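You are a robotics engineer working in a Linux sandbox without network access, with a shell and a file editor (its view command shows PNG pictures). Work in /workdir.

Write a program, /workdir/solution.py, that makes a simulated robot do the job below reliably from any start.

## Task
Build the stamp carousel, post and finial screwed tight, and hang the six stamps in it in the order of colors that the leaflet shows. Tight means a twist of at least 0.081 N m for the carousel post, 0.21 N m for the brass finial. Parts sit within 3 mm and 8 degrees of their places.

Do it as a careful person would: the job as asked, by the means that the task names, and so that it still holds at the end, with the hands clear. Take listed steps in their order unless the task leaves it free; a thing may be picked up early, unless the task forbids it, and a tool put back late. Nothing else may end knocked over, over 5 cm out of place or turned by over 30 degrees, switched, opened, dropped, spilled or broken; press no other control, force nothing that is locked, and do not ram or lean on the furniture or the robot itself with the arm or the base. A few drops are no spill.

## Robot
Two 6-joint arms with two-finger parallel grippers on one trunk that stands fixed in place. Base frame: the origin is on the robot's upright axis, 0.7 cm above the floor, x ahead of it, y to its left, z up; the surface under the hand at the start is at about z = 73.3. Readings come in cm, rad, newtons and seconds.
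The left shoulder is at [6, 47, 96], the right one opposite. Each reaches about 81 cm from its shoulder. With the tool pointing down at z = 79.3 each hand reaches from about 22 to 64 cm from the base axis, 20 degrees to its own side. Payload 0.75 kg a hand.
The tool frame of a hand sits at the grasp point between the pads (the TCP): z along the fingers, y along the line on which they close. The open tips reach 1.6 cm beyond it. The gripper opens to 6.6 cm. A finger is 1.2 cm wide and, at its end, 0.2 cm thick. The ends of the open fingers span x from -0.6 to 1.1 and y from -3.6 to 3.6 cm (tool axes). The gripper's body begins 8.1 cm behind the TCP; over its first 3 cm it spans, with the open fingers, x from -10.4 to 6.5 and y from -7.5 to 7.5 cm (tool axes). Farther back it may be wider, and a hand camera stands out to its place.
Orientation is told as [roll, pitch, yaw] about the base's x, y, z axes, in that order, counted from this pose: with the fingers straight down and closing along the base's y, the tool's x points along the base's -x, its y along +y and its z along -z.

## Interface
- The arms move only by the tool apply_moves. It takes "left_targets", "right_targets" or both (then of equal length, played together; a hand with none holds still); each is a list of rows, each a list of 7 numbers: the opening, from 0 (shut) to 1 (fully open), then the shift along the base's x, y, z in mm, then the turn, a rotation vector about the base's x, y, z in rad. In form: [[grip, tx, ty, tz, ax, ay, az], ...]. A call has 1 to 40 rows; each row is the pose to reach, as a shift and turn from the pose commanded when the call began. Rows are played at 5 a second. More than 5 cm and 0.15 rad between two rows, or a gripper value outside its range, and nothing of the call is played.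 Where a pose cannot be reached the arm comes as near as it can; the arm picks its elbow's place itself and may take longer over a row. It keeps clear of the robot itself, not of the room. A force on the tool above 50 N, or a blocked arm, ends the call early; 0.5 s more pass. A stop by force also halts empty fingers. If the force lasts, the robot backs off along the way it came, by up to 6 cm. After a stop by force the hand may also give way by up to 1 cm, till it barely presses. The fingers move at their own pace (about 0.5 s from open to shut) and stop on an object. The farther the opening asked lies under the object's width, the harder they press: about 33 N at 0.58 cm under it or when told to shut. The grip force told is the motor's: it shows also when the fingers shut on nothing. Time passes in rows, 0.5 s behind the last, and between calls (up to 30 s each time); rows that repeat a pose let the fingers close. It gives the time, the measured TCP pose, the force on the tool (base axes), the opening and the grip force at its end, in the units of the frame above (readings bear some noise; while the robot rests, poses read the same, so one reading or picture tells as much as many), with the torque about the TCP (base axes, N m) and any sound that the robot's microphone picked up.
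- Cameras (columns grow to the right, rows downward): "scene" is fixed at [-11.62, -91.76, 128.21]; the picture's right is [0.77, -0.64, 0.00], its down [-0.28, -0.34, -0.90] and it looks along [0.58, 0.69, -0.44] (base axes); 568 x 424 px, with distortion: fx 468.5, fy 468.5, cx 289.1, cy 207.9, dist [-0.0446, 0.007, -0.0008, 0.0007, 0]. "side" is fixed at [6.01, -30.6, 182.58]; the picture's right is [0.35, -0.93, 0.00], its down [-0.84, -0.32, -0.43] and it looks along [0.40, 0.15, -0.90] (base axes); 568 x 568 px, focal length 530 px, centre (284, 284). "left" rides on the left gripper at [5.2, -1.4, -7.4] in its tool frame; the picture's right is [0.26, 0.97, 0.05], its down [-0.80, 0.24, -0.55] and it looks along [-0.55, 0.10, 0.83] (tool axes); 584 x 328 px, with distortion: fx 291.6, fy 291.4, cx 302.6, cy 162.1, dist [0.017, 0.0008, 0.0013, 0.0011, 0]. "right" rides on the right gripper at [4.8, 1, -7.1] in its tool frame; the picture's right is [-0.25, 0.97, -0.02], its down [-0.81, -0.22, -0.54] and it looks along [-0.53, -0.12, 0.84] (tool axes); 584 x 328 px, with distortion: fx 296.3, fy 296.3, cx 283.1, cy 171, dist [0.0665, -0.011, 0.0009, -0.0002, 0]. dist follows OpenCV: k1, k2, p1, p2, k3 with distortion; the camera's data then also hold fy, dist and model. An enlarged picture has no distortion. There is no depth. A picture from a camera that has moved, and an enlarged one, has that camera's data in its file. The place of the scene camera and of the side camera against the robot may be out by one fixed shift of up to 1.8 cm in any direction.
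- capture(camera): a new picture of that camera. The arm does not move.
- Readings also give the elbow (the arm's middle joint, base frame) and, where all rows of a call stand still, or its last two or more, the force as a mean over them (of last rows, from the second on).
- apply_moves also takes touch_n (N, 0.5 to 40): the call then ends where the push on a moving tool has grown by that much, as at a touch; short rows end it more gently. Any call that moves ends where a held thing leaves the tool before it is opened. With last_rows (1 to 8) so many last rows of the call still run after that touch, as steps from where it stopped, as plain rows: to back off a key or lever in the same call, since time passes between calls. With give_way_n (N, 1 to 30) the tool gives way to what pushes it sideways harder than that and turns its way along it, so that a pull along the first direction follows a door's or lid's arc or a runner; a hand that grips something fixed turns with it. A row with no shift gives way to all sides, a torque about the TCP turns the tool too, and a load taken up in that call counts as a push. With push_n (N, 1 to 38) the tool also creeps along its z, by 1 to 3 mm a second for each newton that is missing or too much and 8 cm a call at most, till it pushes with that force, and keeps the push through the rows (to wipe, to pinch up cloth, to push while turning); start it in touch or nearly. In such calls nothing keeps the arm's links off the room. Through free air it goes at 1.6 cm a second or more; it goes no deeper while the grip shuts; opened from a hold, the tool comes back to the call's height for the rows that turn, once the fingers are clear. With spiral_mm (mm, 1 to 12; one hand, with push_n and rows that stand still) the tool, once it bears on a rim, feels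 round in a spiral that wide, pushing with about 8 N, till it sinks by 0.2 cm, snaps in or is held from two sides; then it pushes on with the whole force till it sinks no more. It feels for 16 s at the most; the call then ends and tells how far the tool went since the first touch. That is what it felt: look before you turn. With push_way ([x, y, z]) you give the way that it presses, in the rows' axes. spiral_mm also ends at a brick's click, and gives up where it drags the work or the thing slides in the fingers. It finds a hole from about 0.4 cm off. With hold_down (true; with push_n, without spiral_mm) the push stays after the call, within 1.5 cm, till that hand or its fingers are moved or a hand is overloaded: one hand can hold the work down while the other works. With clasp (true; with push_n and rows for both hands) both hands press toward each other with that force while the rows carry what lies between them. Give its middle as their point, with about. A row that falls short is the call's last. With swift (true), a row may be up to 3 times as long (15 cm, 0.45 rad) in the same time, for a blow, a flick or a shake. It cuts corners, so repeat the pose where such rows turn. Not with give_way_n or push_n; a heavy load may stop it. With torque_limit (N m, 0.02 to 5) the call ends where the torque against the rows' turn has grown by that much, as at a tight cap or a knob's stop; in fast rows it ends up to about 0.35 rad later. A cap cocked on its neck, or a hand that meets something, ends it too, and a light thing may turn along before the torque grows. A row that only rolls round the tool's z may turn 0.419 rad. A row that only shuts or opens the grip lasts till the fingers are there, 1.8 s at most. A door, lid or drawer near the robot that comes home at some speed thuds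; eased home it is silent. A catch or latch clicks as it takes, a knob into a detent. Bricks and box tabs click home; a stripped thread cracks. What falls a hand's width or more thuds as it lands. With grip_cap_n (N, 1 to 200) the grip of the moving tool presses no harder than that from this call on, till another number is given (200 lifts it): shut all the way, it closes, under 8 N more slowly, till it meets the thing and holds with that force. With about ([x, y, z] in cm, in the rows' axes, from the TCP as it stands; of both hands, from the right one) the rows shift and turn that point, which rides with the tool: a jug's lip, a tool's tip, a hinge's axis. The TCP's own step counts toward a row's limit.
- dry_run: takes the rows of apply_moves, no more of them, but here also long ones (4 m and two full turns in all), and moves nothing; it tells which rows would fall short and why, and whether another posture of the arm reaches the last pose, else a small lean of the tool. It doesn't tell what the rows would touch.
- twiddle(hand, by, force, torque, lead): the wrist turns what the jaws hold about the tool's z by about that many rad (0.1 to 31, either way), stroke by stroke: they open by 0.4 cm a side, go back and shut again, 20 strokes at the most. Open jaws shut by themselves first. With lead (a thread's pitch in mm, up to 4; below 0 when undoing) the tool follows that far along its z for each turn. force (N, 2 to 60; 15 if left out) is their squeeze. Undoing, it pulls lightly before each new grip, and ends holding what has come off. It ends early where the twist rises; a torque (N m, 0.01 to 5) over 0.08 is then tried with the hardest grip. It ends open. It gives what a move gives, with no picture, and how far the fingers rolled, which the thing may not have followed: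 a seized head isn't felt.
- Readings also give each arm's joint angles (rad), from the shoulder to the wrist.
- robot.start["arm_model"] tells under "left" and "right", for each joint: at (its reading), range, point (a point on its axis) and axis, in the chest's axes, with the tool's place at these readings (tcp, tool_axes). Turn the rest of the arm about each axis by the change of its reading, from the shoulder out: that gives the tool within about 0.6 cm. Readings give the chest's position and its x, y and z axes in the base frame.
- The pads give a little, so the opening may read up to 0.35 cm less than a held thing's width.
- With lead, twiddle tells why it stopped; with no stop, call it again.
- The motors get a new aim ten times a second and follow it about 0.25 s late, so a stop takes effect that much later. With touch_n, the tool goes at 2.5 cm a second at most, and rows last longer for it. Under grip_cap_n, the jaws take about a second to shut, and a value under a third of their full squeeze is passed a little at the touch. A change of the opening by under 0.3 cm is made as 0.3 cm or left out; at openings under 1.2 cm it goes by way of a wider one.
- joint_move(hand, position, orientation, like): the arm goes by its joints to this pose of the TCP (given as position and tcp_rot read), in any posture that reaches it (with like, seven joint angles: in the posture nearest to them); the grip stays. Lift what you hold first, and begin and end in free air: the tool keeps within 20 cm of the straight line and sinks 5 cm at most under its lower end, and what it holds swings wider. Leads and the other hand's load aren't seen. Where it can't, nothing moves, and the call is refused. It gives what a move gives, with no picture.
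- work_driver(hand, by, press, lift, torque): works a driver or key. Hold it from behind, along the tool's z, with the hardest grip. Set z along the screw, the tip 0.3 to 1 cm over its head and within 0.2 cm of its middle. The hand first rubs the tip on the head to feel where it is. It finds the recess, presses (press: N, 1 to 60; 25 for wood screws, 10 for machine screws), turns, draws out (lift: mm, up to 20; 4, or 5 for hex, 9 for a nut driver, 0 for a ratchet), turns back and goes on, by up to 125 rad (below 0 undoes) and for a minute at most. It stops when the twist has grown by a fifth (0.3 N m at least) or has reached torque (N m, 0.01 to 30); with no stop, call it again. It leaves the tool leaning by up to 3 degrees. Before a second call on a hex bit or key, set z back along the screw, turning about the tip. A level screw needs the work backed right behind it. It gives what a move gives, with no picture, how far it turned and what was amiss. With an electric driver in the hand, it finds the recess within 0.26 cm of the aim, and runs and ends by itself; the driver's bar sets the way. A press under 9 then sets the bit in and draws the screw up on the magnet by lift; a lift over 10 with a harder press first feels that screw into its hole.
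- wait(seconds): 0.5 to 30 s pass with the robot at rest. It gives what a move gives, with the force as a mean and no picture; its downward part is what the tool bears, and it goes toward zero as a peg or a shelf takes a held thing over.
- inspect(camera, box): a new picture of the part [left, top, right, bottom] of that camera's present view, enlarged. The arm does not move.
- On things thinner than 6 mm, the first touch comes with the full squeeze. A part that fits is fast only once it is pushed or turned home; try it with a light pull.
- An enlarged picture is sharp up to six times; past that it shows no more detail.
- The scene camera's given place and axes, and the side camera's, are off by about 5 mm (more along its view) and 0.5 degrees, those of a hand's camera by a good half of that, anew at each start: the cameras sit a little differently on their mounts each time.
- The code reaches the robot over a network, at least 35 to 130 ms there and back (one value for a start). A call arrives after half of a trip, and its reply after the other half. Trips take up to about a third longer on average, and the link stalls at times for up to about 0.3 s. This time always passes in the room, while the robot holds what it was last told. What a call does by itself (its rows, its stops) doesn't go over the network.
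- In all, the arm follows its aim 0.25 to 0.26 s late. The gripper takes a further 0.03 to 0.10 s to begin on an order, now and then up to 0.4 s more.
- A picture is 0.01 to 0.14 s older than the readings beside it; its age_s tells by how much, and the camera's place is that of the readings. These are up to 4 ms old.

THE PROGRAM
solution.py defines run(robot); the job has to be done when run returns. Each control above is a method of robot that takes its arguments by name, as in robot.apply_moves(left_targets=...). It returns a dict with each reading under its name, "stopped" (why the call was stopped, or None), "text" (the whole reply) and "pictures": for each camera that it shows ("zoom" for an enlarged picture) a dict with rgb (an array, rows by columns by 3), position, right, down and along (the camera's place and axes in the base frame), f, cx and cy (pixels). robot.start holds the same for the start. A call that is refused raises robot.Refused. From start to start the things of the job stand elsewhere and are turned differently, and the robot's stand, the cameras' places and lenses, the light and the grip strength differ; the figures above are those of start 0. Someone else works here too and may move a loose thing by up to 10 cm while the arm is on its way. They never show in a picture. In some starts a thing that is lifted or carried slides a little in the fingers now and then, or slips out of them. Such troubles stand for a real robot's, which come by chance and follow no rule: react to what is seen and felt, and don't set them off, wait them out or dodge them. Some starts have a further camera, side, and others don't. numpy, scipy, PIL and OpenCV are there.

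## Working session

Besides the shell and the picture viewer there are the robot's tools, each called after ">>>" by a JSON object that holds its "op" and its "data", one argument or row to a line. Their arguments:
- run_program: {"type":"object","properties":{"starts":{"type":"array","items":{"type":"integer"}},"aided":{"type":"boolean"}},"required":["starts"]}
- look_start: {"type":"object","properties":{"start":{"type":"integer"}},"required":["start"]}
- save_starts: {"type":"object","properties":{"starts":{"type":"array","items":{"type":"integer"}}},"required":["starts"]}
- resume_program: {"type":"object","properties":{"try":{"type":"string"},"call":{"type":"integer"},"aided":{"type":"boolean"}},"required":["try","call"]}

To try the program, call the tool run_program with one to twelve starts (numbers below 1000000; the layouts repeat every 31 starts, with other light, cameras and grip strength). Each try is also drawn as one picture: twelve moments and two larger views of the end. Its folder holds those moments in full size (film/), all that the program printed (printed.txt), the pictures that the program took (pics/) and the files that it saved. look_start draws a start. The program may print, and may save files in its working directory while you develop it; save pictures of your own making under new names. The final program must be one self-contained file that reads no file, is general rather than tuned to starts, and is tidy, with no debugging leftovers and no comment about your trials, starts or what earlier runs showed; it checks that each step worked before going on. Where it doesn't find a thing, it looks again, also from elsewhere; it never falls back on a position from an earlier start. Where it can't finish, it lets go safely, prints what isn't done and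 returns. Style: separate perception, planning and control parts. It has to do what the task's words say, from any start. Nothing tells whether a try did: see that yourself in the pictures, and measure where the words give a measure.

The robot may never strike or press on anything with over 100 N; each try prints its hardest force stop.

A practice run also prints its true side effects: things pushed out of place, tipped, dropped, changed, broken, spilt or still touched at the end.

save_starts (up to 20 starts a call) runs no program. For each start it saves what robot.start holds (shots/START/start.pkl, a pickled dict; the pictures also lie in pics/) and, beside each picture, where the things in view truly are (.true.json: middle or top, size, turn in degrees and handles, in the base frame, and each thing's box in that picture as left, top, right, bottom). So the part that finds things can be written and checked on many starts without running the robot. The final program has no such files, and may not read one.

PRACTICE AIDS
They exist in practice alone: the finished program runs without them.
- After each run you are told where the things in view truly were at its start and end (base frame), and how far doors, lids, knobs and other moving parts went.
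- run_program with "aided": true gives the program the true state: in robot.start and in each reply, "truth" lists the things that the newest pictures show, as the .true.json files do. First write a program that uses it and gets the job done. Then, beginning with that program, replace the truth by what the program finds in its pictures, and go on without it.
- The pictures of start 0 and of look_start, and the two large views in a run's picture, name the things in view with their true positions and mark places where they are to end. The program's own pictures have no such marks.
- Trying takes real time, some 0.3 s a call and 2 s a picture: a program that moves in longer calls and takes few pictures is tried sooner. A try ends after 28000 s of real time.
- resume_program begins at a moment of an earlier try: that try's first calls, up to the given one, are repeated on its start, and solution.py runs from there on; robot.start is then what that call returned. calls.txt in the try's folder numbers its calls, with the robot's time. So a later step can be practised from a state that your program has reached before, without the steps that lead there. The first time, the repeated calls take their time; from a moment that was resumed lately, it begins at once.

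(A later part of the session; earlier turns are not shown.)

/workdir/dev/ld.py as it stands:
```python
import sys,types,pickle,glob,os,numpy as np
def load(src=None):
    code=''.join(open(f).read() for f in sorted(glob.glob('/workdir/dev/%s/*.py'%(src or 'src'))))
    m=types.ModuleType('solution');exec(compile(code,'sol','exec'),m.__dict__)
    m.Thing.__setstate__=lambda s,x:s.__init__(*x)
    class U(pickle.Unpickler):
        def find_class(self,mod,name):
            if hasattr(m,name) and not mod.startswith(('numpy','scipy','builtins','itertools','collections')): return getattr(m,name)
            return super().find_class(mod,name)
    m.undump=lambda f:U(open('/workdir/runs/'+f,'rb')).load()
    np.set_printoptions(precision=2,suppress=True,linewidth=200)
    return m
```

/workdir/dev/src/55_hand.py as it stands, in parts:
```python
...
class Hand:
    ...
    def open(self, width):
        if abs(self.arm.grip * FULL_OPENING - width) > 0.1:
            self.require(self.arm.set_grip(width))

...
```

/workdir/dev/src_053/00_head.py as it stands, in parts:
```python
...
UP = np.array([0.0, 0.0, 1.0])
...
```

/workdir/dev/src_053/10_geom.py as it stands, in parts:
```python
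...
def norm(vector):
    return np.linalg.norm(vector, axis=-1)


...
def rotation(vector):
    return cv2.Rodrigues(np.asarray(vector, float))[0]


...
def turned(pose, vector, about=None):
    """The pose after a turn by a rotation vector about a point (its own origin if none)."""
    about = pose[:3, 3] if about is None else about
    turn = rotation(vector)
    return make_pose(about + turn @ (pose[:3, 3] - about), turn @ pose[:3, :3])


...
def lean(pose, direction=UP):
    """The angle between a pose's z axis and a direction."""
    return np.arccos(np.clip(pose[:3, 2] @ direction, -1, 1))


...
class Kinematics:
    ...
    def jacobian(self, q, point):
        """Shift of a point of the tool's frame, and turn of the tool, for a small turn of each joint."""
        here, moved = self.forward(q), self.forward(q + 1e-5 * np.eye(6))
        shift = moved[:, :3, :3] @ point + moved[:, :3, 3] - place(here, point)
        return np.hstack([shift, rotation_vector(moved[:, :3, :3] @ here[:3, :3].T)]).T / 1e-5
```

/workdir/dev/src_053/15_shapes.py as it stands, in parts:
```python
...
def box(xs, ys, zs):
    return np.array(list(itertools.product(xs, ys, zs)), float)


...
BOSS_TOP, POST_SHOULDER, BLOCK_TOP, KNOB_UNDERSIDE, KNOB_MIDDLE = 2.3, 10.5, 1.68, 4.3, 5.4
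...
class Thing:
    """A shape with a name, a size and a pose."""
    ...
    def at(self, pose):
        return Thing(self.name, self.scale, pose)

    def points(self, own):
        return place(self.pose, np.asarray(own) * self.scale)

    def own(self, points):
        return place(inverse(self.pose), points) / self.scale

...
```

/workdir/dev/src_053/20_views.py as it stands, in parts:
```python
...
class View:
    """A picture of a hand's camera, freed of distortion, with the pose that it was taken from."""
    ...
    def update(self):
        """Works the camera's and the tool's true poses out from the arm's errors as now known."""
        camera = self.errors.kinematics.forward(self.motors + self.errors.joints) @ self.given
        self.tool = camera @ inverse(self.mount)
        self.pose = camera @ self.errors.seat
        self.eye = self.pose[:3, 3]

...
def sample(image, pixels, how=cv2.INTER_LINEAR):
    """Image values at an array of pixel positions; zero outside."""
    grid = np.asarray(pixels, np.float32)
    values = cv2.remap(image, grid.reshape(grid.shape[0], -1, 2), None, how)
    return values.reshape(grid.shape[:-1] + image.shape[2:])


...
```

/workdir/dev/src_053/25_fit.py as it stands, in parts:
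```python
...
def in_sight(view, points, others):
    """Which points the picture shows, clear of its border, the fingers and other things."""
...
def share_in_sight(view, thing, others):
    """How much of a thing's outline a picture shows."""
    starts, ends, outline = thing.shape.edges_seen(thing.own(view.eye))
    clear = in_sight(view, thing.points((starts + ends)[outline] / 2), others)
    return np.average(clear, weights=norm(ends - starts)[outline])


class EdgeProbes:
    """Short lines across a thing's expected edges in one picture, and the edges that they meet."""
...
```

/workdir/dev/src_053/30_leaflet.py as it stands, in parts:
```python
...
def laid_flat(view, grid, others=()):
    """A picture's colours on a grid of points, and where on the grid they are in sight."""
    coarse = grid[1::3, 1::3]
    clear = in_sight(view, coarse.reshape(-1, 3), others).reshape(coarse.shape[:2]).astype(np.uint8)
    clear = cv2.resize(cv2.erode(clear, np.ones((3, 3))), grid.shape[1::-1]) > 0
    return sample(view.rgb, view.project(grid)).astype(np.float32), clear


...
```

```bash
cd /workdir/dev; cat > trev2.py <<'E'
from ld import *
m=load();globals().update(m.__dict__)
L=[]
def bt(image,mask,mode):
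    if mode=='warm': image=(image[...,:1]-image[...,2:])
    if mode=='warm+': image=np.maximum(0,image[...,:1]-image[...,2:])
    rise=np.gradient(image,axis=1)*mask[...,None]
    A=np.arange(-25,25.5,0.5);S=np.array([np.sum(rotate(rise,-a,order=1).sum(axis=0)**2)-abs(a) for a in A])
    return A[S.argmax()],np.sqrt(max(S.max(),0))/127
for run,n,vd,st,oth,yaw in pickle.load(open('reviews.pkl','rb')):
    v=View.__new__(View);v.__dict__.update(vd);st=Thing(*st);oth=[Thing(*o) for o in oth]
    sg=np.sign(st.own(v.eye)[1])
    e=in_sight(v,st.points(box(np.linspace(-1.8,1.8,10),np.array([0.85,1.1])*sg,[BLOCK_TOP])),oth).mean()
    xs,ys=np.arange(-1.9,1.9,0.03),np.arange(-0.8,0.8,0.03)+1.2*sg
    im,mask=laid_flat(v,st.points(box(xs,ys,[BLOCK_TOP])).reshape(len(xs),-1,3),oth)
    print(run[-3:],n,st.name[:3],'edge %.2f'%e,'true',yaw,*['| %.1f (%.0f)'%bt(im,mask,k) for k in('rgb','warm','warm+')])
    t=np.vstack([im,im*mask[...,None]]).astype(np.uint8)[:,::int(sg),::-1][:,:53]
    L.append(np.pad(t,((0,4),(0,4),(0,0)),constant_values=255))
while len(L)%20: L.append(L[0]*0)
cv2.imwrite('../view/bt.png',cv2.resize(np.vstack([np.hstack(L[i:i+20]) for i in range(0,len(L),20)]),None,fx=1.4,fy=1.4))
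E
python3 trev2.py
```

```text
147 1061 gre edge 0.50 true 1 | 0.0 (56) | 0.0 (11) | 0.0 (11)
147 1144 yel edge 0.25 true 5 | 4.5 (35) | 2.5 (9) | 2.5 (9)
147 1426 red edge 1.00 true 2 | 2.5 (118) | 2.0 (19) | 2.0 (19)
147 1460 bla edge 0.50 true -1 | 0.0 (63) | 0.0 (12) | 0.0 (12)
147 1497 whi edge 0.60 true -1 | 0.0 (104) | -2.0 (18) | -2.0 (18)
147 1535 blu edge 1.00 true 0 | 1.0 (120) | 1.0 (18) | 1.0 (18)
147 1568 gre edge 0.50 true 1 | 1.0 (91) | 0.0 (15) | 0.0 (15)
147 1571 yel edge 1.00 true 5 | 5.0 (104) | 5.0 (19) | 5.0 (19)
147 1574 red edge 0.60 true 2 | 3.0 (101) | 1.5 (13) | 1.5 (13)
147 1577 bla edge 0.50 true -1 | -1.0 (79) | 0.0 (14) | 0.0 (14)
147 1580 whi edge 0.60 true -1 | -0.5 (96) | -2.0 (16) | -2.0 (16)
147 1584 blu edge 0.40 true 0 | 0.0 (69) | 0.0 (10) | 0.0 (10)
153 744 gre edge 1.00 true 1 | 1.0 (105) | 0.0 (19) | 0.0 (19)
153 812 yel edge 0.95 true 1 | 0.0 (135) | 0.0 (20) | 0.0 (20)
153 880 whi edge 1.00 true 0 | 0.0 (75) | 0.0 (22) | 0.0 (22)
153 1120 bla edge 0.50 true 0 | 0.0 (92) | 0.0 (20) | 0.0 (20)
153 1157 red edge 1.00 true 0 | 0.0 (105) | 0.0 (19) | 0.0 (19)
153 1197 blu edge 1.00 true 0 | 1.0 (117) | 0.0 (21) | 0.0 (20)
153 1231 gre edge 1.00 true 1 | 0.0 (147) | 0.0 (23) | 0.0 (23)
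153 1234 yel edge 1.00 true 0 | 0.0 (99) | 0.0 (20) | 0.0 (20)
153 1237 whi edge 1.00 true 0 | 0.0 (87) | 0.0 (25) | 0.0 (25)
153 1240 bla edge 0.50 true 0 | 0.0 (91) | 0.0 (21) | 0.0 (21)
153 1245 red edge 0.65 true 0 | 0.0 (48) | 0.0 (13) | 0.0 (13)
153 1249 blu edge 1.00 true 1 | 0.0 (120) | 0.0 (20) | 0.0 (19)
184 867 gre edge 1.00 true 0 | 0.0 (83) | 0.0 (16) | 0.0 (14)
184 905 yel edge 1.00 true 0 | 0.0 (120) | 0.0 (20) | 0.0 (19)
184 943 whi edge 0.60 true 0 | 0.0 (71) | -4.5 (7) | -4.0 (6)
184 1008 bla edge 0.50 true 0 | 0.0 (45) | 0.0 (15) | 0.0 (14)
184 1049 red edge 1.00 true -1 | 0.0 (94) | 0.0 (17) | 0.0 (17)
184 1090 blu edge 0.40 true 0 | 0.0 (72) | 0.0 (9) | 0.0 (9)
184 1165 gre edge 1.00 true 1 | 0.0 (108) | 0.0 (15) | 0.0 (14)
184 1168 yel edge 1.00 true 1 | 0.0 (111) | 0.0 (17) | 0.0 (16)
184 1171 whi edge 1.00 true 1 | 0.0 (117) | 0.0 (19) | 0.0 (17)
184 1174 bla edge 1.00 true 0 | 0.0 (100) | 0.0 (22) | 0.0 (20)
184 1178 red edge 1.00 true -1 | -1.0 (99) | -1.0 (17) | -1.0 (17)
184 1181 blu edge 1.00 true 0 | 0.0 (110) | 0.0 (20) | 0.0 (19)
178 919 gre edge 1.00 true 1 | 1.0 (71) | 1.0 (21) | 1.0 (20)
178 954 yel edge 0.70 true 0 | 0.0 (73) | 0.0 (15) | 0.0 (15)
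178 993 red edge 1.00 true -1 | 0.0 (127) | 0.0 (25) | 0.0 (25)
178 1027 bla edge 0.50 true 2 | 1.5 (56) | 0.0 (10) | 0.0 (9)
178 1115 whi edge 0.60 true -5 | -6.0 (61) | -5.0 (15) | -4.5 (14)
178 1147 whi edge 0.60 true -1 | -1.0 (54) | -3.5 (12) | -2.5 (11)
178 1211 blu edge 1.00 true 3 | 3.0 (89) | 3.5 (16) | 3.0 (15)
178 1240 gre edge 0.55 true 2 | 1.5 (58) | 0.0 (16) | 0.0 (15)
178 1243 yel edge 0.65 true 0 | 0.0 (74) | 0.0 (14) | 0.0 (13)
178 1248 red edge 0.75 true 0 | 0.0 (59) | 0.0 (13) | 0.0 (13)
178 1252 bla edge 0.55 true 2 | 1.0 (67) | 0.0 (10) | 0.0 (10)
178 1255 whi edge 0.25 true -1 | 0.0 (29) | 0.0 (5) | 0.0 (4)
178 1258 blu edge 0.70 true 3 | 2.5 (109) | 2.5 (16) | 2.5 (16)
147 775 gre edge 0.05 true 0 | 12.5 (24) | 0.0 (1) | -12.5 (0)
147 800 gre edge 0.05 true -12 | 12.0 (26) | -1.5 (6) | -1.5 (6)
147 826 gre edge 0.05 true -24 | 10.0 (25) | -9.5 (8) | -10.0 (8)
147 926 gre edge 0.05 true -34 | 10.5 (27) | -19.5 (8) | -19.5 (8)
147 948 gre edge 0.05 true -45 | 10.5 (26) | 0.0 (5) | 0.0 (5)
147 976 gre edge 0.05 true -56 | 9.0 (25) | 0.0 (5) | 25.0 (5)
147 1144 gre edge 0.05 true -65 | 9.0 (26) | 25.0 (7) | 25.0 (7)
147 1169 gre edge 0.05 true -75 | 9.5 (22) | 18.0 (6) | 18.0 (6)
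147 1197 gre edge 0.50 true -88 | 11.0 (19) | 0.0 (4) | 0.0 (4)
147 1294 gre edge 0.50 true 80 | 12.5 (18) | 0.0 (3) | 0.0 (3)
```

View /workdir/view/bt.png

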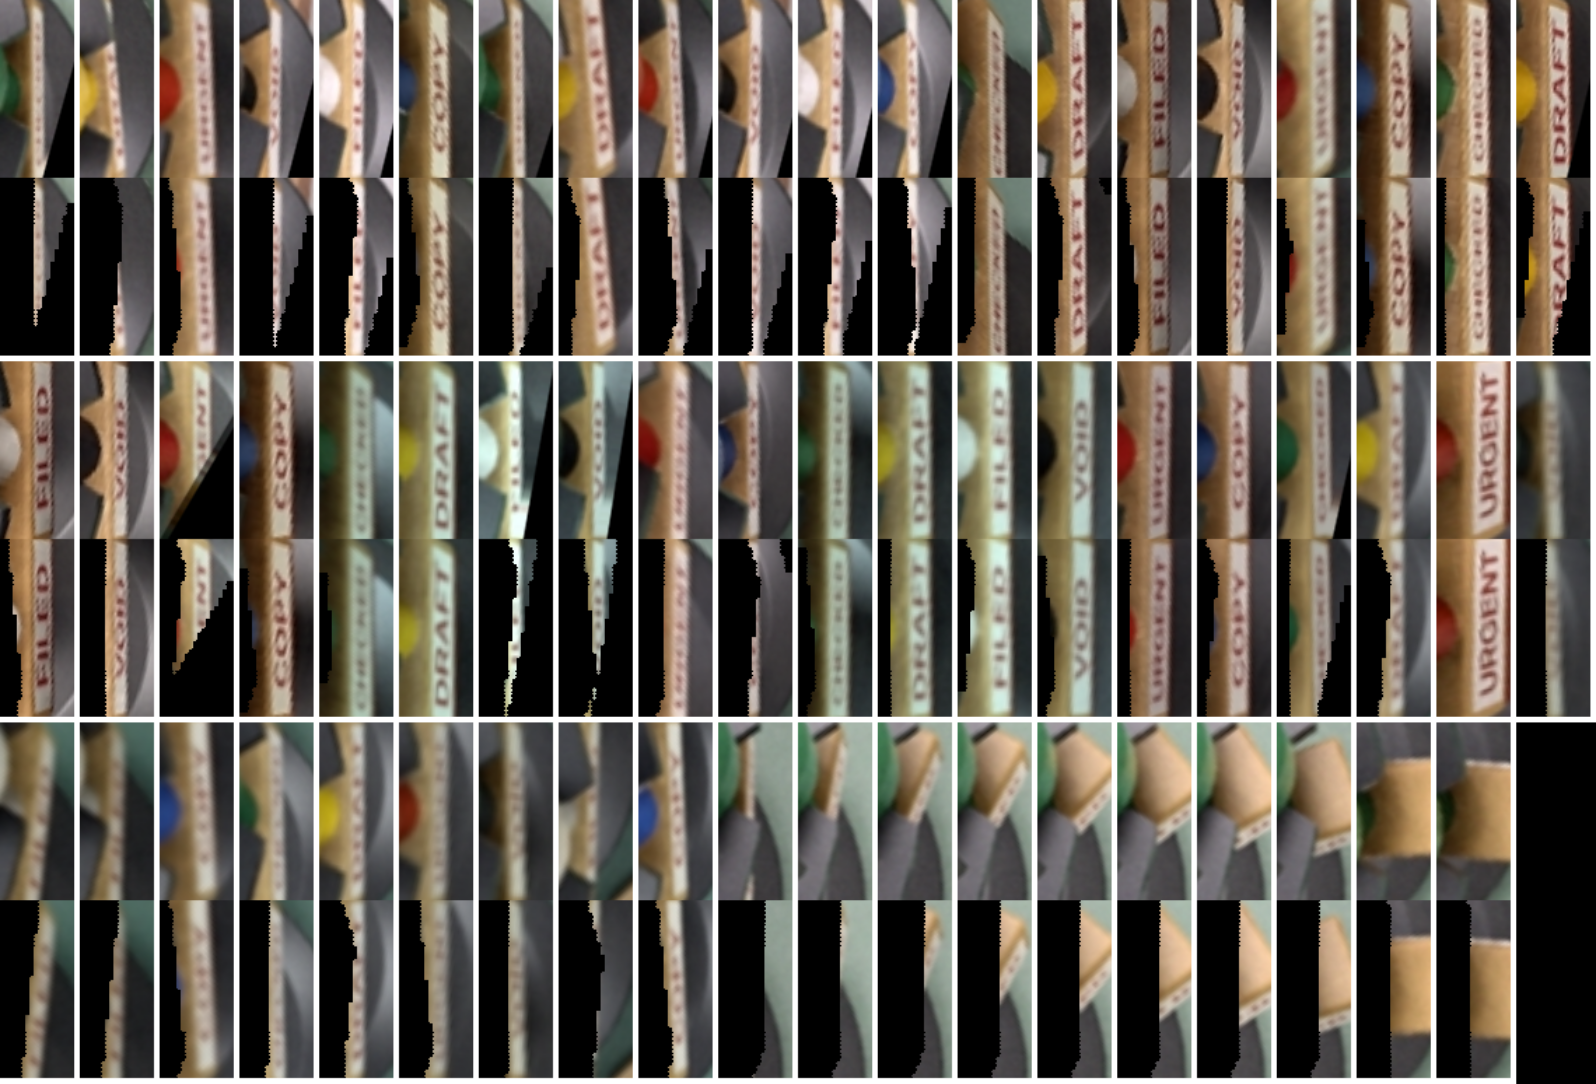

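```bash
cd /workdir/dev; cat ../runs/062_start147/printed.txt; cat > trev3.py <<'E'
from ld import *
import time
m=load();globals().update(m.__dict__)
def strengths(v,st,oth,A):
    out=[]
    for a in A:
        t=st.at(turned(st.pose,a*UP));sg=np.sign(t.own(v.eye)[1])
        xs,ys=np.arange(-1.9,1.9,0.1),np.arange(0.7,1.9,0.03)*sg
        im,mask=laid_flat(v,t.points(box(xs,ys,[BLOCK_TOP])).reshape(len(xs),-1,3),oth)
        rise=np.gradient(im,axis=1)*mask[...,None]
        out.append(np.sqrt(np.sum(rise.mean(axis=0)**2)))
    return np.array(out)
def fast(v,st,oth,A):
    s=np.arange(-2.85,2.86,0.03)
    im,mask=laid_flat(v,st.points(box(s,s,[BLOCK_TOP])).reshape(len(s),-1,3),oth)
    out=[]
    for a in A:
        R=rotation(a*UP);sg=np.sign((st.own(v.eye)@R)[1])
        g=(box(np.arange(-1.9,1.9,0.06),np.arange(0.7,1.9,0.03)*sg,[0])@R.T)[:,1::-1].reshape(64,-1,2)
        px=(g+2.85)/0.03
        rise=np.gradient(sample(im,px),axis=1)*sample(mask.astype(np.float32),px)[...,None]
        out.append(np.sqrt(np.sum(rise.mean(axis=0)**2)))
    return np.array(out)
A=np.radians(np.arange(-90,90,1.0))
for run,n,vd,st,oth,yaw in pickle.load(open('reviews.pkl','rb')):
    v=View.__new__(View);v.__dict__.update(vd);st=Thing(*st);oth=[Thing(*o) for o in oth]
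    t0=time.time();S=fast(v,st,oth,A);b=S.argmax();far=abs((np.degrees(A-A[b])+90)%180-90)>14
    print(run[-3:],n,st.name[:3],'true',yaw,'best %.1f (%.0f) rival %.0f at %.0f'%(np.degrees(A[b]),S[b],S[far].max(),np.degrees(A[far][S[far].argmax()])),'%.1fs'%(time.time()-t0))
E
python3 trev3.py; sed -n 110,135p src/20_views.py
```

```text
Trouble: the green stamp does not sit well.
Trouble: the green stamp does not sit well.
Trouble: the green stamp does not sit well.
Trouble: the green stamp does not sit well.
Trouble: the green stamp does not sit well.
Trouble: the green stamp does not sit well.
Trouble: the green stamp does not sit well.
Not done: hang the green stamp.
147 1061 gre true 1 best 1.0 (55) rival 23 at 16 0.1s
147 1144 yel true 5 best 5.0 (35) rival 17 at 20 0.1s
147 1426 red true 2 best 2.0 (118) rival 37 at 17 0.1s
147 1460 bla true -1 best -1.0 (59) rival 24 at 14 0.1s
147 1497 whi true -1 best -1.0 (101) rival 36 at 14 0.1s
147 1535 blu true 0 best 1.0 (119) rival 33 at -14 0.2s
147 1568 gre true 1 best 1.0 (94) rival 27 at 16 0.1s
147 1571 yel true 5 best 5.0 (107) rival 32 at -10 0.1s
147 1574 red true 2 best 3.0 (101) rival 31 at 20 0.1s
147 1577 bla true -1 best -1.0 (79) rival 28 at -16 0.1s
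147 1580 whi true -1 best -1.0 (92) rival 35 at 14 0.1s
147 1584 blu true 0 best 1.0 (60) rival 28 at 17 0.1s
153 744 gre true 1 best 1.0 (105) rival 26 at -14 0.1s
153 812 yel true 1 best 1.0 (130) rival 30 at 16 0.1s
153 880 whi true 0 best 0.0 (67) rival 21 at 15 0.1s
153 1120 bla true 0 best 0.0 (87) rival 31 at -15 0.1s
153 1157 red true 0 best 0.0 (103) rival 35 at 15 0.1s
153 1197 blu true 0 best 1.0 (116) rival 36 at -14 0.1s
153 1231 gre true 1 best 1.0 (142) rival 39 at -14 0.1s
153 1234 yel true 0 best 1.0 (89) rival 33 at 16 0.1s
153 1237 whi true 0 best 0.0 (78) rival 25 at 15 0.1s
153 1240 bla true 0 best 0.0 (85) rival 27 at -15 0.1s
153 1245 red true 0 best 1.0 (44) rival 23 at 16 0.1s
153 1249 blu true 1 best 1.0 (116) rival 37 at -14 0.1s
184 867 gre true 0 best 1.0 (81) rival 33 at -14 0.1s
184 905 yel true 0 best 0.0 (116) rival 37 at 15 0.1s
184 943 whi true 0 best 1.0 (63) rival 33 at 16 0.1s
184 1008 bla true 0 best 0.0 (41) rival 16 at 15 0.2s
184 1049 red true -1 best -1.0 (94) rival 24 at 14 0.1s
184 1090 blu true 0 best 0.0 (72) rival 27 at -15 0.1s
184 1165 gre true 1 best 0.0 (105) rival 35 at -15 0.2s
184 1168 yel true 1 best 1.0 (110) rival 34 at 16 0.1s
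184 1171 whi true 1 best 1.0 (115) rival 37 at -14 0.1s
184 1174 bla true 0 best -1.0 (98) rival 37 at 14 0.2s
184 1178 red true -1 best -1.0 (99) rival 28 at -16 0.2s
184 1181 blu true 0 best 0.0 (107) rival 32 at -15 0.1s
178 919 gre true 1 best 1.0 (67) rival 27 at 16 0.1s
178 954 yel true 0 best 0.0 (71) rival 18 at 15 0.1s
178 993 red true -1 best -1.0 (118) rival 36 at 14 0.1s
178 1027 bla true 2 best 1.0 (59) rival 22 at 16 0.1s
178 1115 whi true -5 best -6.0 (66) rival 22 at -21 0.1s
178 1147 whi true -1 best -1.0 (56) rival 22 at 14 0.1s
178 1211 blu true 3 best 3.0 (91) rival 31 at 18 0.1s
178 1240 gre true 2 best 1.0 (59) rival 25 at 17 0.2s
178 1243 yel true 0 best 0.0 (73) rival 24 at -21 0.1s
178 1248 red true 0 best -1.0 (59) rival 22 at -16 0.1s
178 1252 bla true 2 best 1.0 (70) rival 25 at 16 0.1s
178 1255 whi true -1 best -1.0 (31) rival 21 at 14 0.2s
178 1258 blu true 3 best 2.0 (108) rival 25 at 17 0.1s
147 775 gre true 0 best 14.0 (23) rival 18 at -1 0.1s
147 800 gre true -12 best 15.0 (24) rival 20 at 0 0.1s
147 826 gre true -24 best 11.0 (22) rival 16 at -4 0.1s
147 926 gre true -34 best 10.0 (25) rival 19 at -28 0.1s
147 948 gre true -45 best 10.0 (25) rival 21 at -41 0.1s
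147 976 gre true -56 best 10.0 (24) rival 21 at -53 0.1s
147 1144 gre true -65 best 9.0 (25) rival 21 at -61 0.1s
147 1169 gre true -75 best 10.0 (21) rival 18 at -72 0.1s
147 1197 gre true -88 best 18.0 (19) rival 18 at 3 0.1s
147 1294 gre true 80 best 83.0 (21) rival 18 at 15 0.2s


class Calibration:
    """Finds both arms' errors, and the leaflet's plane, from many pictures of the leaflet's print."""

    def __init__(self, views, errors):
        self.views, self.errors = views, errors
        self.grey = [cv2.cvtColor(view.rgb, cv2.COLOR_RGB2GRAY) for view in views]
        self.point = self.normal = self.marks = None

    def solve(self):
        tracks = self._matched_features()
        self._first_plane(*tracks)
        self._adjust(*tracks, noise=5.0)
        self._adjust(*tracks, noise=0.6)
        for _ in range(2):
            self._adjust(*self._matched_patches(), noise=0.3)
        return self

    def _matched_features(self):
        """Tracks (view, track number, pixel) of features that two pictures show on one plane."""
        sift, matcher = cv2.SIFT_create(600), cv2.BFMatcher()
        features = [sift.detectAndCompute(grey, None) for grey in self.grey]
        rows = []
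        for i, j in itertools.combinations(range(len(self.views)), 2):
            if min(len(features[i][0]), len(features[j][0])) < 20:
```

```bash
cd /workdir/dev; cat > trev4.py <<'E'
from ld import *
m=load();globals().update(m.__dict__)
for run,n,vd,st,oth,yaw in pickle.load(open('reviews.pkl','rb')):
    v=View.__new__(View);v.__dict__.update(vd);st=Thing(*st);oth=[Thing(*o) for o in oth]
    disc=[o for o in oth if o.name=='disc'][0]
    pr=EdgeProbes(v,st,oth,60);mo=norm(pr.jacobian[:,5])*np.sqrt(pr.share/max(len(pr.points),1))
    sh=share_in_sight(v,disc,[o for o in oth if o is not disc]+[st]);sg=np.sign(st.own(v.eye)[1])
    E=[in_sight(v,st.points(box(np.linspace(-1.9,1.9,12),[y*sg],[z])),oth).mean() for y,z in((1.0,BLOCK_TOP),(1.0,1.0),(1.0,0.4))]
    print(run[-3:],n,st.name[:3],'mo %.1f sh %.2f w %.2f'%(mo,sh,mo*min(sh,.45)-1.5-0.5*lean(v.tool,-UP)),np.array(E),st.own(v.eye))
E
python3 trev4.py; grep -n "def laid_flat" -A8 src/*.py
```

```text
147 1061 gre mo 13.9 sh 0.70 w 4.77 [0.08 0.92 0.75] [ 1.5   4.82 18.89]
147 1144 yel mo 11.7 sh 0.64 w 3.63 [0.25 0.67 1.  ] [-0.37  4.33 19.33]
147 1426 red mo 13.8 sh 0.55 w 4.71 [1. 1. 1.] [ 0.98  7.77 19.71]
147 1460 bla mo 15.8 sh 0.45 w 5.61 [0.08 1.   0.92] [ 1.78  4.78 18.91]
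147 1497 whi mo 16.7 sh 0.34 w 4.21 [0.67 1.   1.  ] [ 1.38  5.11 18.73]
147 1535 blu mo 11.3 sh 0.36 w 2.44 [1. 1. 1.] [ 3.56  7.98 19.38]
147 1568 gre mo 15.9 sh 0.34 w 3.85 [1. 1. 1.] [ 2.07  4.93 18.85]
147 1571 yel mo 11.3 sh 0.37 w 2.69 [1. 1. 1.] [-2.42  7.41 18.87]
147 1574 red mo 16.8 sh 0.33 w 4.00 [0.58 1.   1.  ] [ 1.29  5.1  18.93]
147 1577 bla mo 17.2 sh 0.35 w 4.45 [1. 1. 1.] [ 1.43  5.06 18.96]
147 1580 whi mo 16.7 sh 0.33 w 3.95 [0.58 1.   1.  ] [ 1.34  5.08 19.01]
147 1584 blu mo 17.0 sh 0.31 w 3.77 [0.58 1.   0.92] [ 1.2   4.91 18.88]
153 744 gre mo 12.5 sh 0.54 w 3.96 [1. 1. 1.] [ 6.57  6.85 18.31]
153 812 yel mo 12.7 sh 0.72 w 4.06 [1. 1. 1.] [-2.33  6.74 18.83]
153 880 whi mo 15.2 sh 0.59 w 5.17 [1. 1. 1.] [-0.62  7.49 18.8 ]
153 1120 bla mo 13.6 sh 0.43 w 4.38 [1. 1. 1.] [ 0.66  5.76 19.9 ]
153 1157 red mo 10.8 sh 0.34 w 2.21 [1. 1. 1.] [-4.93  9.19 19.97]
153 1197 blu mo 11.3 sh 0.40 w 3.05 [1. 1. 1.] [ 1.01  9.22 20.26]
153 1231 gre mo 11.8 sh 0.38 w 3.02 [1. 1. 1.] [ 0.68  8.77 20.01]
153 1234 yel mo 12.5 sh 0.40 w 3.33 [1.   0.92 0.67] [ 1.26  7.9  18.07]
153 1237 whi mo 14.1 sh 0.35 w 3.26 [1. 1. 1.] [-1.1   7.51 18.63]
153 1240 bla mo 13.3 sh 0.31 w 2.61 [1. 1. 1.] [ 0.7   6.05 20.06]
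153 1245 red mo 12.8 sh 0.33 w 2.55 [0.67 0.58 0.5 ] [ 1.67  7.14 18.53]
153 1249 blu mo 11.7 sh 0.39 w 3.04 [1. 1. 1.] [ 0.7   8.93 20.17]
184 867 gre mo 10.2 sh 0.43 w 2.84 [1. 1. 1.] [ 4.46  9.3  20.06]
184 905 yel mo 12.3 sh 0.52 w 3.89 [1. 1. 1.] [ 3.27  8.96 19.09]
184 943 whi mo 13.3 sh 0.53 w 4.50 [0.67 0.92 0.75] [ 0.75  5.47 20.05]
184 1008 bla mo 13.5 sh 0.44 w 4.39 [0.67 1.   0.83] [ 0.61  5.49 20.03]
184 1049 red mo 13.2 sh 0.34 w 3.02 [1. 1. 1.] [ 4.76  7.56 24.03]
184 1090 blu mo 15.6 sh 0.33 w 3.64 [0.5  0.92 1.  ] [-0.7   4.9  19.69]
184 1165 gre mo 13.2 sh 0.38 w 3.55 [1. 1. 1.] [ 1.26  8.53 20.  ]
184 1168 yel mo 13.1 sh 0.37 w 3.36 [1. 1. 1.] [ 0.54  8.68 19.95]
184 1171 whi mo 12.9 sh 0.37 w 3.27 [1. 1. 1.] [ 0.61  8.77 20.24]
184 1174 bla mo 13.0 sh 0.38 w 3.46 [1. 1. 1.] [ 0.71  8.84 20.42]
184 1178 red mo 13.3 sh 0.39 w 3.67 [1. 1. 1.] [-0.87  8.37 19.57]
184 1181 blu mo 13.4 sh 0.39 w 3.70 [1. 1. 1.] [-0.69  8.21 19.78]
178 919 gre mo 13.3 sh 0.68 w 4.33 [1.   1.   0.83] [ 0.16  7.03 17.36]
178 954 yel mo 13.7 sh 0.67 w 4.51 [0.92 1.   1.  ] [-1.34  5.69 18.7 ]
178 993 red mo 12.7 sh 0.47 w 4.05 [1. 1. 1.] [-3.25 11.87 17.06]
178 1027 bla mo 10.8 sh 0.47 w 3.21 [1. 1. 1.] [ 1.04  5.67 20.33]
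178 1115 whi mo 10.4 sh 0.35 w 2.03 [0.67 1.   1.  ] [ 6.34  5.84 21.97]
178 1147 whi mo 11.3 sh 0.34 w 2.19 [0.67 1.   1.  ] [ 6.07  5.78 22.03]
178 1211 blu mo 10.5 sh 0.42 w 2.80 [1. 1. 1.] [-2.08  8.62 22.91]
178 1240 gre mo 13.0 sh 0.38 w 3.27 [1. 1. 1.] [ 3.18  5.37 18.68]
178 1243 yel mo 13.2 sh 0.33 w 2.70 [0.75 1.   1.  ] [-1.79  5.54 19.28]
178 1248 red mo 10.1 sh 0.40 w 2.36 [0.92 1.   1.  ] [-0.75  6.31 20.49]
178 1252 bla mo 10.8 sh 0.33 w 1.90 [1. 1. 1.] [ 1.43  5.98 20.27]
178 1255 whi mo 10.9 sh 0.38 w 2.62 [0.25 0.58 0.83] [-3.38  4.24 19.28]
178 1258 blu mo 14.5 sh 0.34 w 3.35 [0.92 1.   1.  ] [-1.94  5.78 18.82]
147 775 gre mo 11.7 sh 0.41 w 3.15 [0.08 0.17 0.17] [ 4.73  3.06 19.06]
147 800 gre mo 12.8 sh 0.42 w 3.77 [0.08 0.17 0.25] [ 5.    3.24 19.07]
147 826 gre mo 11.6 sh 0.44 w 3.41 [0.08 0.17 0.17] [ 4.55  3.14 19.1 ]
147 926 gre mo 12.8 sh 0.43 w 3.88 [0.08 0.17 0.25] [ 4.81  3.36 18.96]
147 948 gre mo 12.6 sh 0.44 w 3.83 [0.08 0.17 0.25] [ 4.77  3.32 19.21]
147 976 gre mo 12.6 sh 0.44 w 3.83 [0.08 0.17 0.25] [ 4.69  3.31 19.22]
147 1144 gre mo 12.8 sh 0.44 w 3.91 [0.08 0.17 0.25] [ 4.97  3.25 19.06]
147 1169 gre mo 12.7 sh 0.44 w 3.87 [0.08 0.17 0.25] [ 4.7   3.28 19.1 ]
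147 1197 gre mo 12.5 sh 0.53 w 3.98 [1. 1. 1.] [-1.93  5.14 20.17]
147 1294 gre mo 11.1 sh 0.53 w 3.35 [0.08 1.   1.  ] [-2.07  5.05 20.21]
src/30_leaflet.py:9:def laid_flat(view, grid, others=()):
src/30_leaflet.py-10-    """A picture's colours on a grid of points, and where on the grid they are in sight."""
src/30_leaflet.py-11-    coarse = grid[1::3, 1::3]
src/30_leaflet.py-12-    clear = in_sight(view, coarse.reshape(-1, 3), others).reshape(coarse.shape[:2]).astype(np.uint8)
src/30_leaflet.py-13-    clear = cv2.resize(cv2.erode(clear, np.ones((3, 3))), grid.shape[1::-1]) > 0
src/30_leaflet.py-14-    return sample(view.rgb, view.project(grid)).astype(np.float32), clear
src/30_leaflet.py-15-
src/30_leaflet.py-16-
src/30_leaflet.py-17-def masked_median(images, masks):
```

```bash
cd /workdir/runs; for f in */log.txt; do s=${f%/*}; n=${s#*start}; l=$(grep -m1 "SITE" $f); h=$(grep -m1 "HOP disc" $f | cut -d' ' -f4,9-); [ -n "$l" ] && echo "$((n%31)) $s $l $h"; done | sort -n | awk '{k=$1; a[k]=$0} END{for(k in a) print a[k]}' | sort -n; df -h /workdir | tail -1; du -sh /workdir/runs; nproc
```

```text
23 063_start178 [140] SITE [ 46.   -10.2   73.65] right [ 46.41 -10.63  86.49] True
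29 063_start184 [141] SITE [28.   -7.8  73.93] right [28.13 -7.86 85.62] True
/dev/vda        252G   18G   64G  22% /
16G	/workdir/runs
2
```

```bash
cd /workdir; ls shots | tr '\n' ' '; python3 - <<'E'
import json,glob,os
for s in sorted(map(int,os.listdir('shots'))):
    T={}
    for f in glob.glob('shots/%d/**/*.true.json'%s,recursive=True):
        j=json.load(open(f))
        for t in (j if isinstance(j,list) else j.get('things',j.get('truth',[]))): T[t['name']]=t
    if s<31:
        st=[t['centre'] for n,t in T.items() if 'office' in n]
        g=lambda n:T.get(n,{}).get('centre')
        print(s,'foot',g('carousel foot'),'post',g('carousel post'),'disc',g('stamp holder disc'),'fin',g('brass finial'),'stamps x %.0f-%.0f y %.0f..%.0f'%(min(c[0] for c in st),max(c[0] for c in st),min(c[1] for c in st),max(c[1] for c in st)) if st else '')
E
```

```text
0 1 10 11 12 13 14 15 16 17 18 19 2 20 21 22 23 24 25 26 27 28 29 3 30 31 32 33 4 5 6 62 63 64 65 66 67 68 69 7 70 71 72 73 74 75 76 77 78 79 8 80 81 82 83 9 0 foot [41.5, -10.5, 74.8] post [37.3, -43.5, 80.2] disc [53.7, -54.1, 74.7] fin [28.4, -44.3, 74.2] stamps x 32-54 y 0..30
1 foot [45.9, -0.9, 75.8] post [41.4, -24.6, 81.4] disc [62.9, -37.3, 75.7] fin [38.1, -25.3, 75.8] stamps x 29-51 y 19..38
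2 foot [45.2, -9.0, 75.2] post [36.5, -37.3, 80.4] disc [54.8, -46.7, 75.1] fin [58.8, -34.8, 74.7] stamps x 33-59 y 11..35
3 foot [45.2, -14.6, 76.0] post [34.7, -34.2, 81.6] disc [49.4, -38.9, 75.9] fin [32.8, -27.6, 76.1] stamps x 30-56 y 8..34
4 foot [46.1, -9.4, 76.1] post [32.1, -32.2, 81.5] disc [46.1, -43.6, 75.9] fin [34.9, -39.9, 76.1] stamps x 28-50 y 12..27
5 foot [47.0, -15.5, 76.4] post [39.0, -37.0, 82.0] disc [55.7, -47.9, 76.2] fin [43.0, -35.1, 76.4] stamps x 28-56 y -3..22
6 foot [43.0, -22.3, 75.6] post [37.6, -41.8, 80.9] disc [48.7, -43.3, 75.5] fin [43.4, -55.8, 75.7] stamps x 30-52 y 3..29
7 foot [45.1, -2.2, 76.2] post [31.9, -37.1, 81.5] disc [47.4, -36.3, 76.0] fin [33.2, -53.8, 76.2] stamps x 29-56 y 9..32
8 foot [45.3, -6.8, 76.1] post [27.3, -28.6, 81.1] disc [51.8, -37.4, 75.7] fin [37.3, -29.2, 76.1] stamps x 32-57 y 9..41
9 foot [39.7, -8.8, 76.1] post [38.1, -35.4, 81.9] disc [51.0, -30.7, 75.8] fin [48.1, -48.1, 76.1] stamps x 34-69 y 12..28
10 foot [48.2, -6.3, 76.0] post [35.4, -25.0, 80.9] disc [43.6, -39.7, 75.8] fin [61.1, -32.4, 75.4] stamps x 32-62 y 9..38
11 foot [52.4, -10.7, 75.3] post [47.4, -26.7, 80.4] disc [58.9, -28.1, 75.1] fin [45.1, -52.0, 74.7] stamps x 33-63 y 6..36
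12 foot [42.3, -21.0, 76.1] post [40.2, -38.8, 81.1] disc [53.0, -41.9, 76.0] fin [44.0, -53.2, 76.1] stamps x 31-60 y 3..30
13 foot [51.8, -6.4, 76.4] post [35.2, -34.9, 81.5] disc [55.0, -34.2, 76.2] fin [39.1, -49.4, 76.4] stamps x 33-61 y 5..32
14 foot [43.9, -3.1, 75.5] post [36.2, -30.6, 81.2] disc [50.5, -51.8, 75.3] fin [39.0, -26.1, 75.2] stamps x 31-59 y 10..39
15 foot [41.4, 4.0, 74.9] post [37.6, -20.7, 80.2] disc [49.9, -42.7, 74.8] fin [38.7, -27.5, 75.0] stamps x 25-53 y 13..40
16 foot [45.4, -11.0, 75.3] post [44.3, -32.7, 80.6] disc [49.0, -49.9, 75.1] fin [28.2, -44.7, 74.7] stamps x 31-58 y 15..36
17 foot [53.1, -2.6, 76.2] post [36.6, -27.5, 81.5] disc [55.1, -37.7, 76.1] fin [45.9, -36.1, 76.3] stamps x 30-55 y 17..39
18 foot [39.6, 2.3, 76.2] post [37.5, -32.5, 81.4] disc [49.4, -18.7, 76.1] fin [47.7, -43.4, 76.2] stamps x 33-61 y 23..45
19 foot [47.9, -7.6, 75.7] post [39.2, -29.1, 81.4] disc [57.0, -41.7, 75.5] fin [40.5, -47.1, 75.7] stamps x 28-57 y 11..40
20 foot [48.4, -8.4, 75.1] post [40.4, -30.0, 80.8] disc [56.1, -43.8, 75.0] fin [58.7, -31.8, 75.2] stamps x 27-55 y 4..37
21 foot [45.5, -6.7, 75.1] post [39.8, -25.3, 80.4] disc [33.2, -42.6, 74.9] fin [44.8, -28.9, 75.1] stamps x 30-49 y 11..34
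22 foot [39.4, -8.9, 74.8] post [33.2, -24.4, 80.1] disc [44.8, -29.2, 74.7] fin [27.8, -28.0, 74.9] stamps x 27-57 y 17..41
23 foot [52.6, -2.7, 75.1] post [50.0, -25.1, 80.5] disc [67.0, -38.0, 74.9] fin [69.6, -22.1, 75.1] stamps x 41-63 y 16..42
24 foot [43.7, -8.1, 75.1] post [34.2, -37.1, 80.3] disc [40.3, -48.4, 75.0] fin [50.8, -28.8, 75.1] stamps x 28-58 y 18..36
25 foot [53.0, -9.1, 74.7] post [34.5, -35.1, 80.3] disc [51.1, -30.2, 74.6] fin [53.3, -50.6, 74.8] stamps x 44-63 y 10..30
26 foot [51.8, -23.3, 74.9] post [42.6, -43.5, 80.2] disc [59.9, -59.5, 74.8] fin [32.3, -42.6, 74.3] stamps x 27-56 y 5..24
27 foot [48.4, -7.5, 75.2] post [34.5, -32.5, 80.4] disc [46.3, -50.8, 75.1] fin [41.6, -32.3, 75.2] stamps x 37-63 y 10..28
28 foot [42.6, -6.9, 75.3] post [28.9, -33.1, 81.1] disc [46.2, -29.6, 75.1] fin [47.8, -46.8, 75.3] stamps x 30-58 y 10..41
29 foot [40.2, -6.2, 75.5] post [37.3, -38.4, 80.5] disc [45.7, -31.9, 75.2] fin [32.1, -54.3, 75.5] stamps x 20-40 y 6..31
30 foot [52.2, 1.2, 75.7] post [39.8, -20.8, 80.9] disc [49.7, -36.7, 75.6] fin [44.8, -22.3, 75.7] stamps x 36-68 y 13..41
```

```bash
cd /workdir/runs; for f in 0[3-6]*/log.txt; do s=${f%/*}; n=${s#*start}; h=$(grep -m1 "HOP post" $f | cut -d' ' -f4,9-); [ -n "$h" ] && echo "$((n%31)) $s $h $(ls $s | grep -c ck_)"; done | sort -k1,1n -k2,2 | awk '{k=$1; a[k]=$0} END{for(k in a) print a[k]}' | sort -n
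```

```text
0 056_start93 right [29.84 -8.91 76.37] True 4
1 056_start94 right [36.33 -5.09 77.5 ] True 4
2 056_start95 right [37.42 -6.73 77.01] True 4
3 048_start65 right [33.53 -7.71 77.75] True 12
4 048_start66 right [31.4  -5.29 77.61] True 12
5 048_start67 right [ 35.1  -12.64  78.16] True 12
6 048_start68 right [33.86 -8.6  77.47] True 12
7 048_start69 right [31.27 -5.88 77.87] True 12
8 048_start70 right [32.33 -5.45 77.64] True 12
9 048_start71 right [39.96 -8.38 77.98] True 12
10 054_start103 right [36.23 -6.97 77.29] True 13
11 054_start104 right [39.82 -9.52 76.52] True 13
12 048_start74 right [36.41 -8.72 77.94] True 12
13 052_start75 right [37.44 -9.36 78.07] True 13
14 052_start76 right [37.8  -6.65 77.35] True 13
15 046_start46 right [34.62 -4.97 76.53] True 14
16 052_start78 right [33.82 -6.83 76.89] True 13
17 052_start79 right [37.25 -6.06 77.95] True 13
18 046_start49 right [38.17 -3.99 78.06] True 14
19 052_start81 right [36.44 -6.72 77.68] True 13
20 054_start82 right [34.96 -7.71 76.72] True 13
21 054_start83 right [33.76 -6.63 76.64] True 13
22 054_start84 right [31.46 -5.38 76.21] True 13
23 063_start178 right [ 45.95 -10.71  76.7 ] True 13
24 054_start86 right [34.37 -6.99 76.29] True 13
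25 048_start87 right [38.73 -8.1  76.38] True 12
26 054_start88 right [33.8  -7.59 76.68] True 13
27 054_start89 right [35.69 -6.58 77.07] True 13
28 056_start90 right [33.9  -6.93 77.42] True 4
29 063_start184 right [28.18 -7.76 76.82] True 13
30 056_start92 right [38.8  -6.47 77.43] True 4
```

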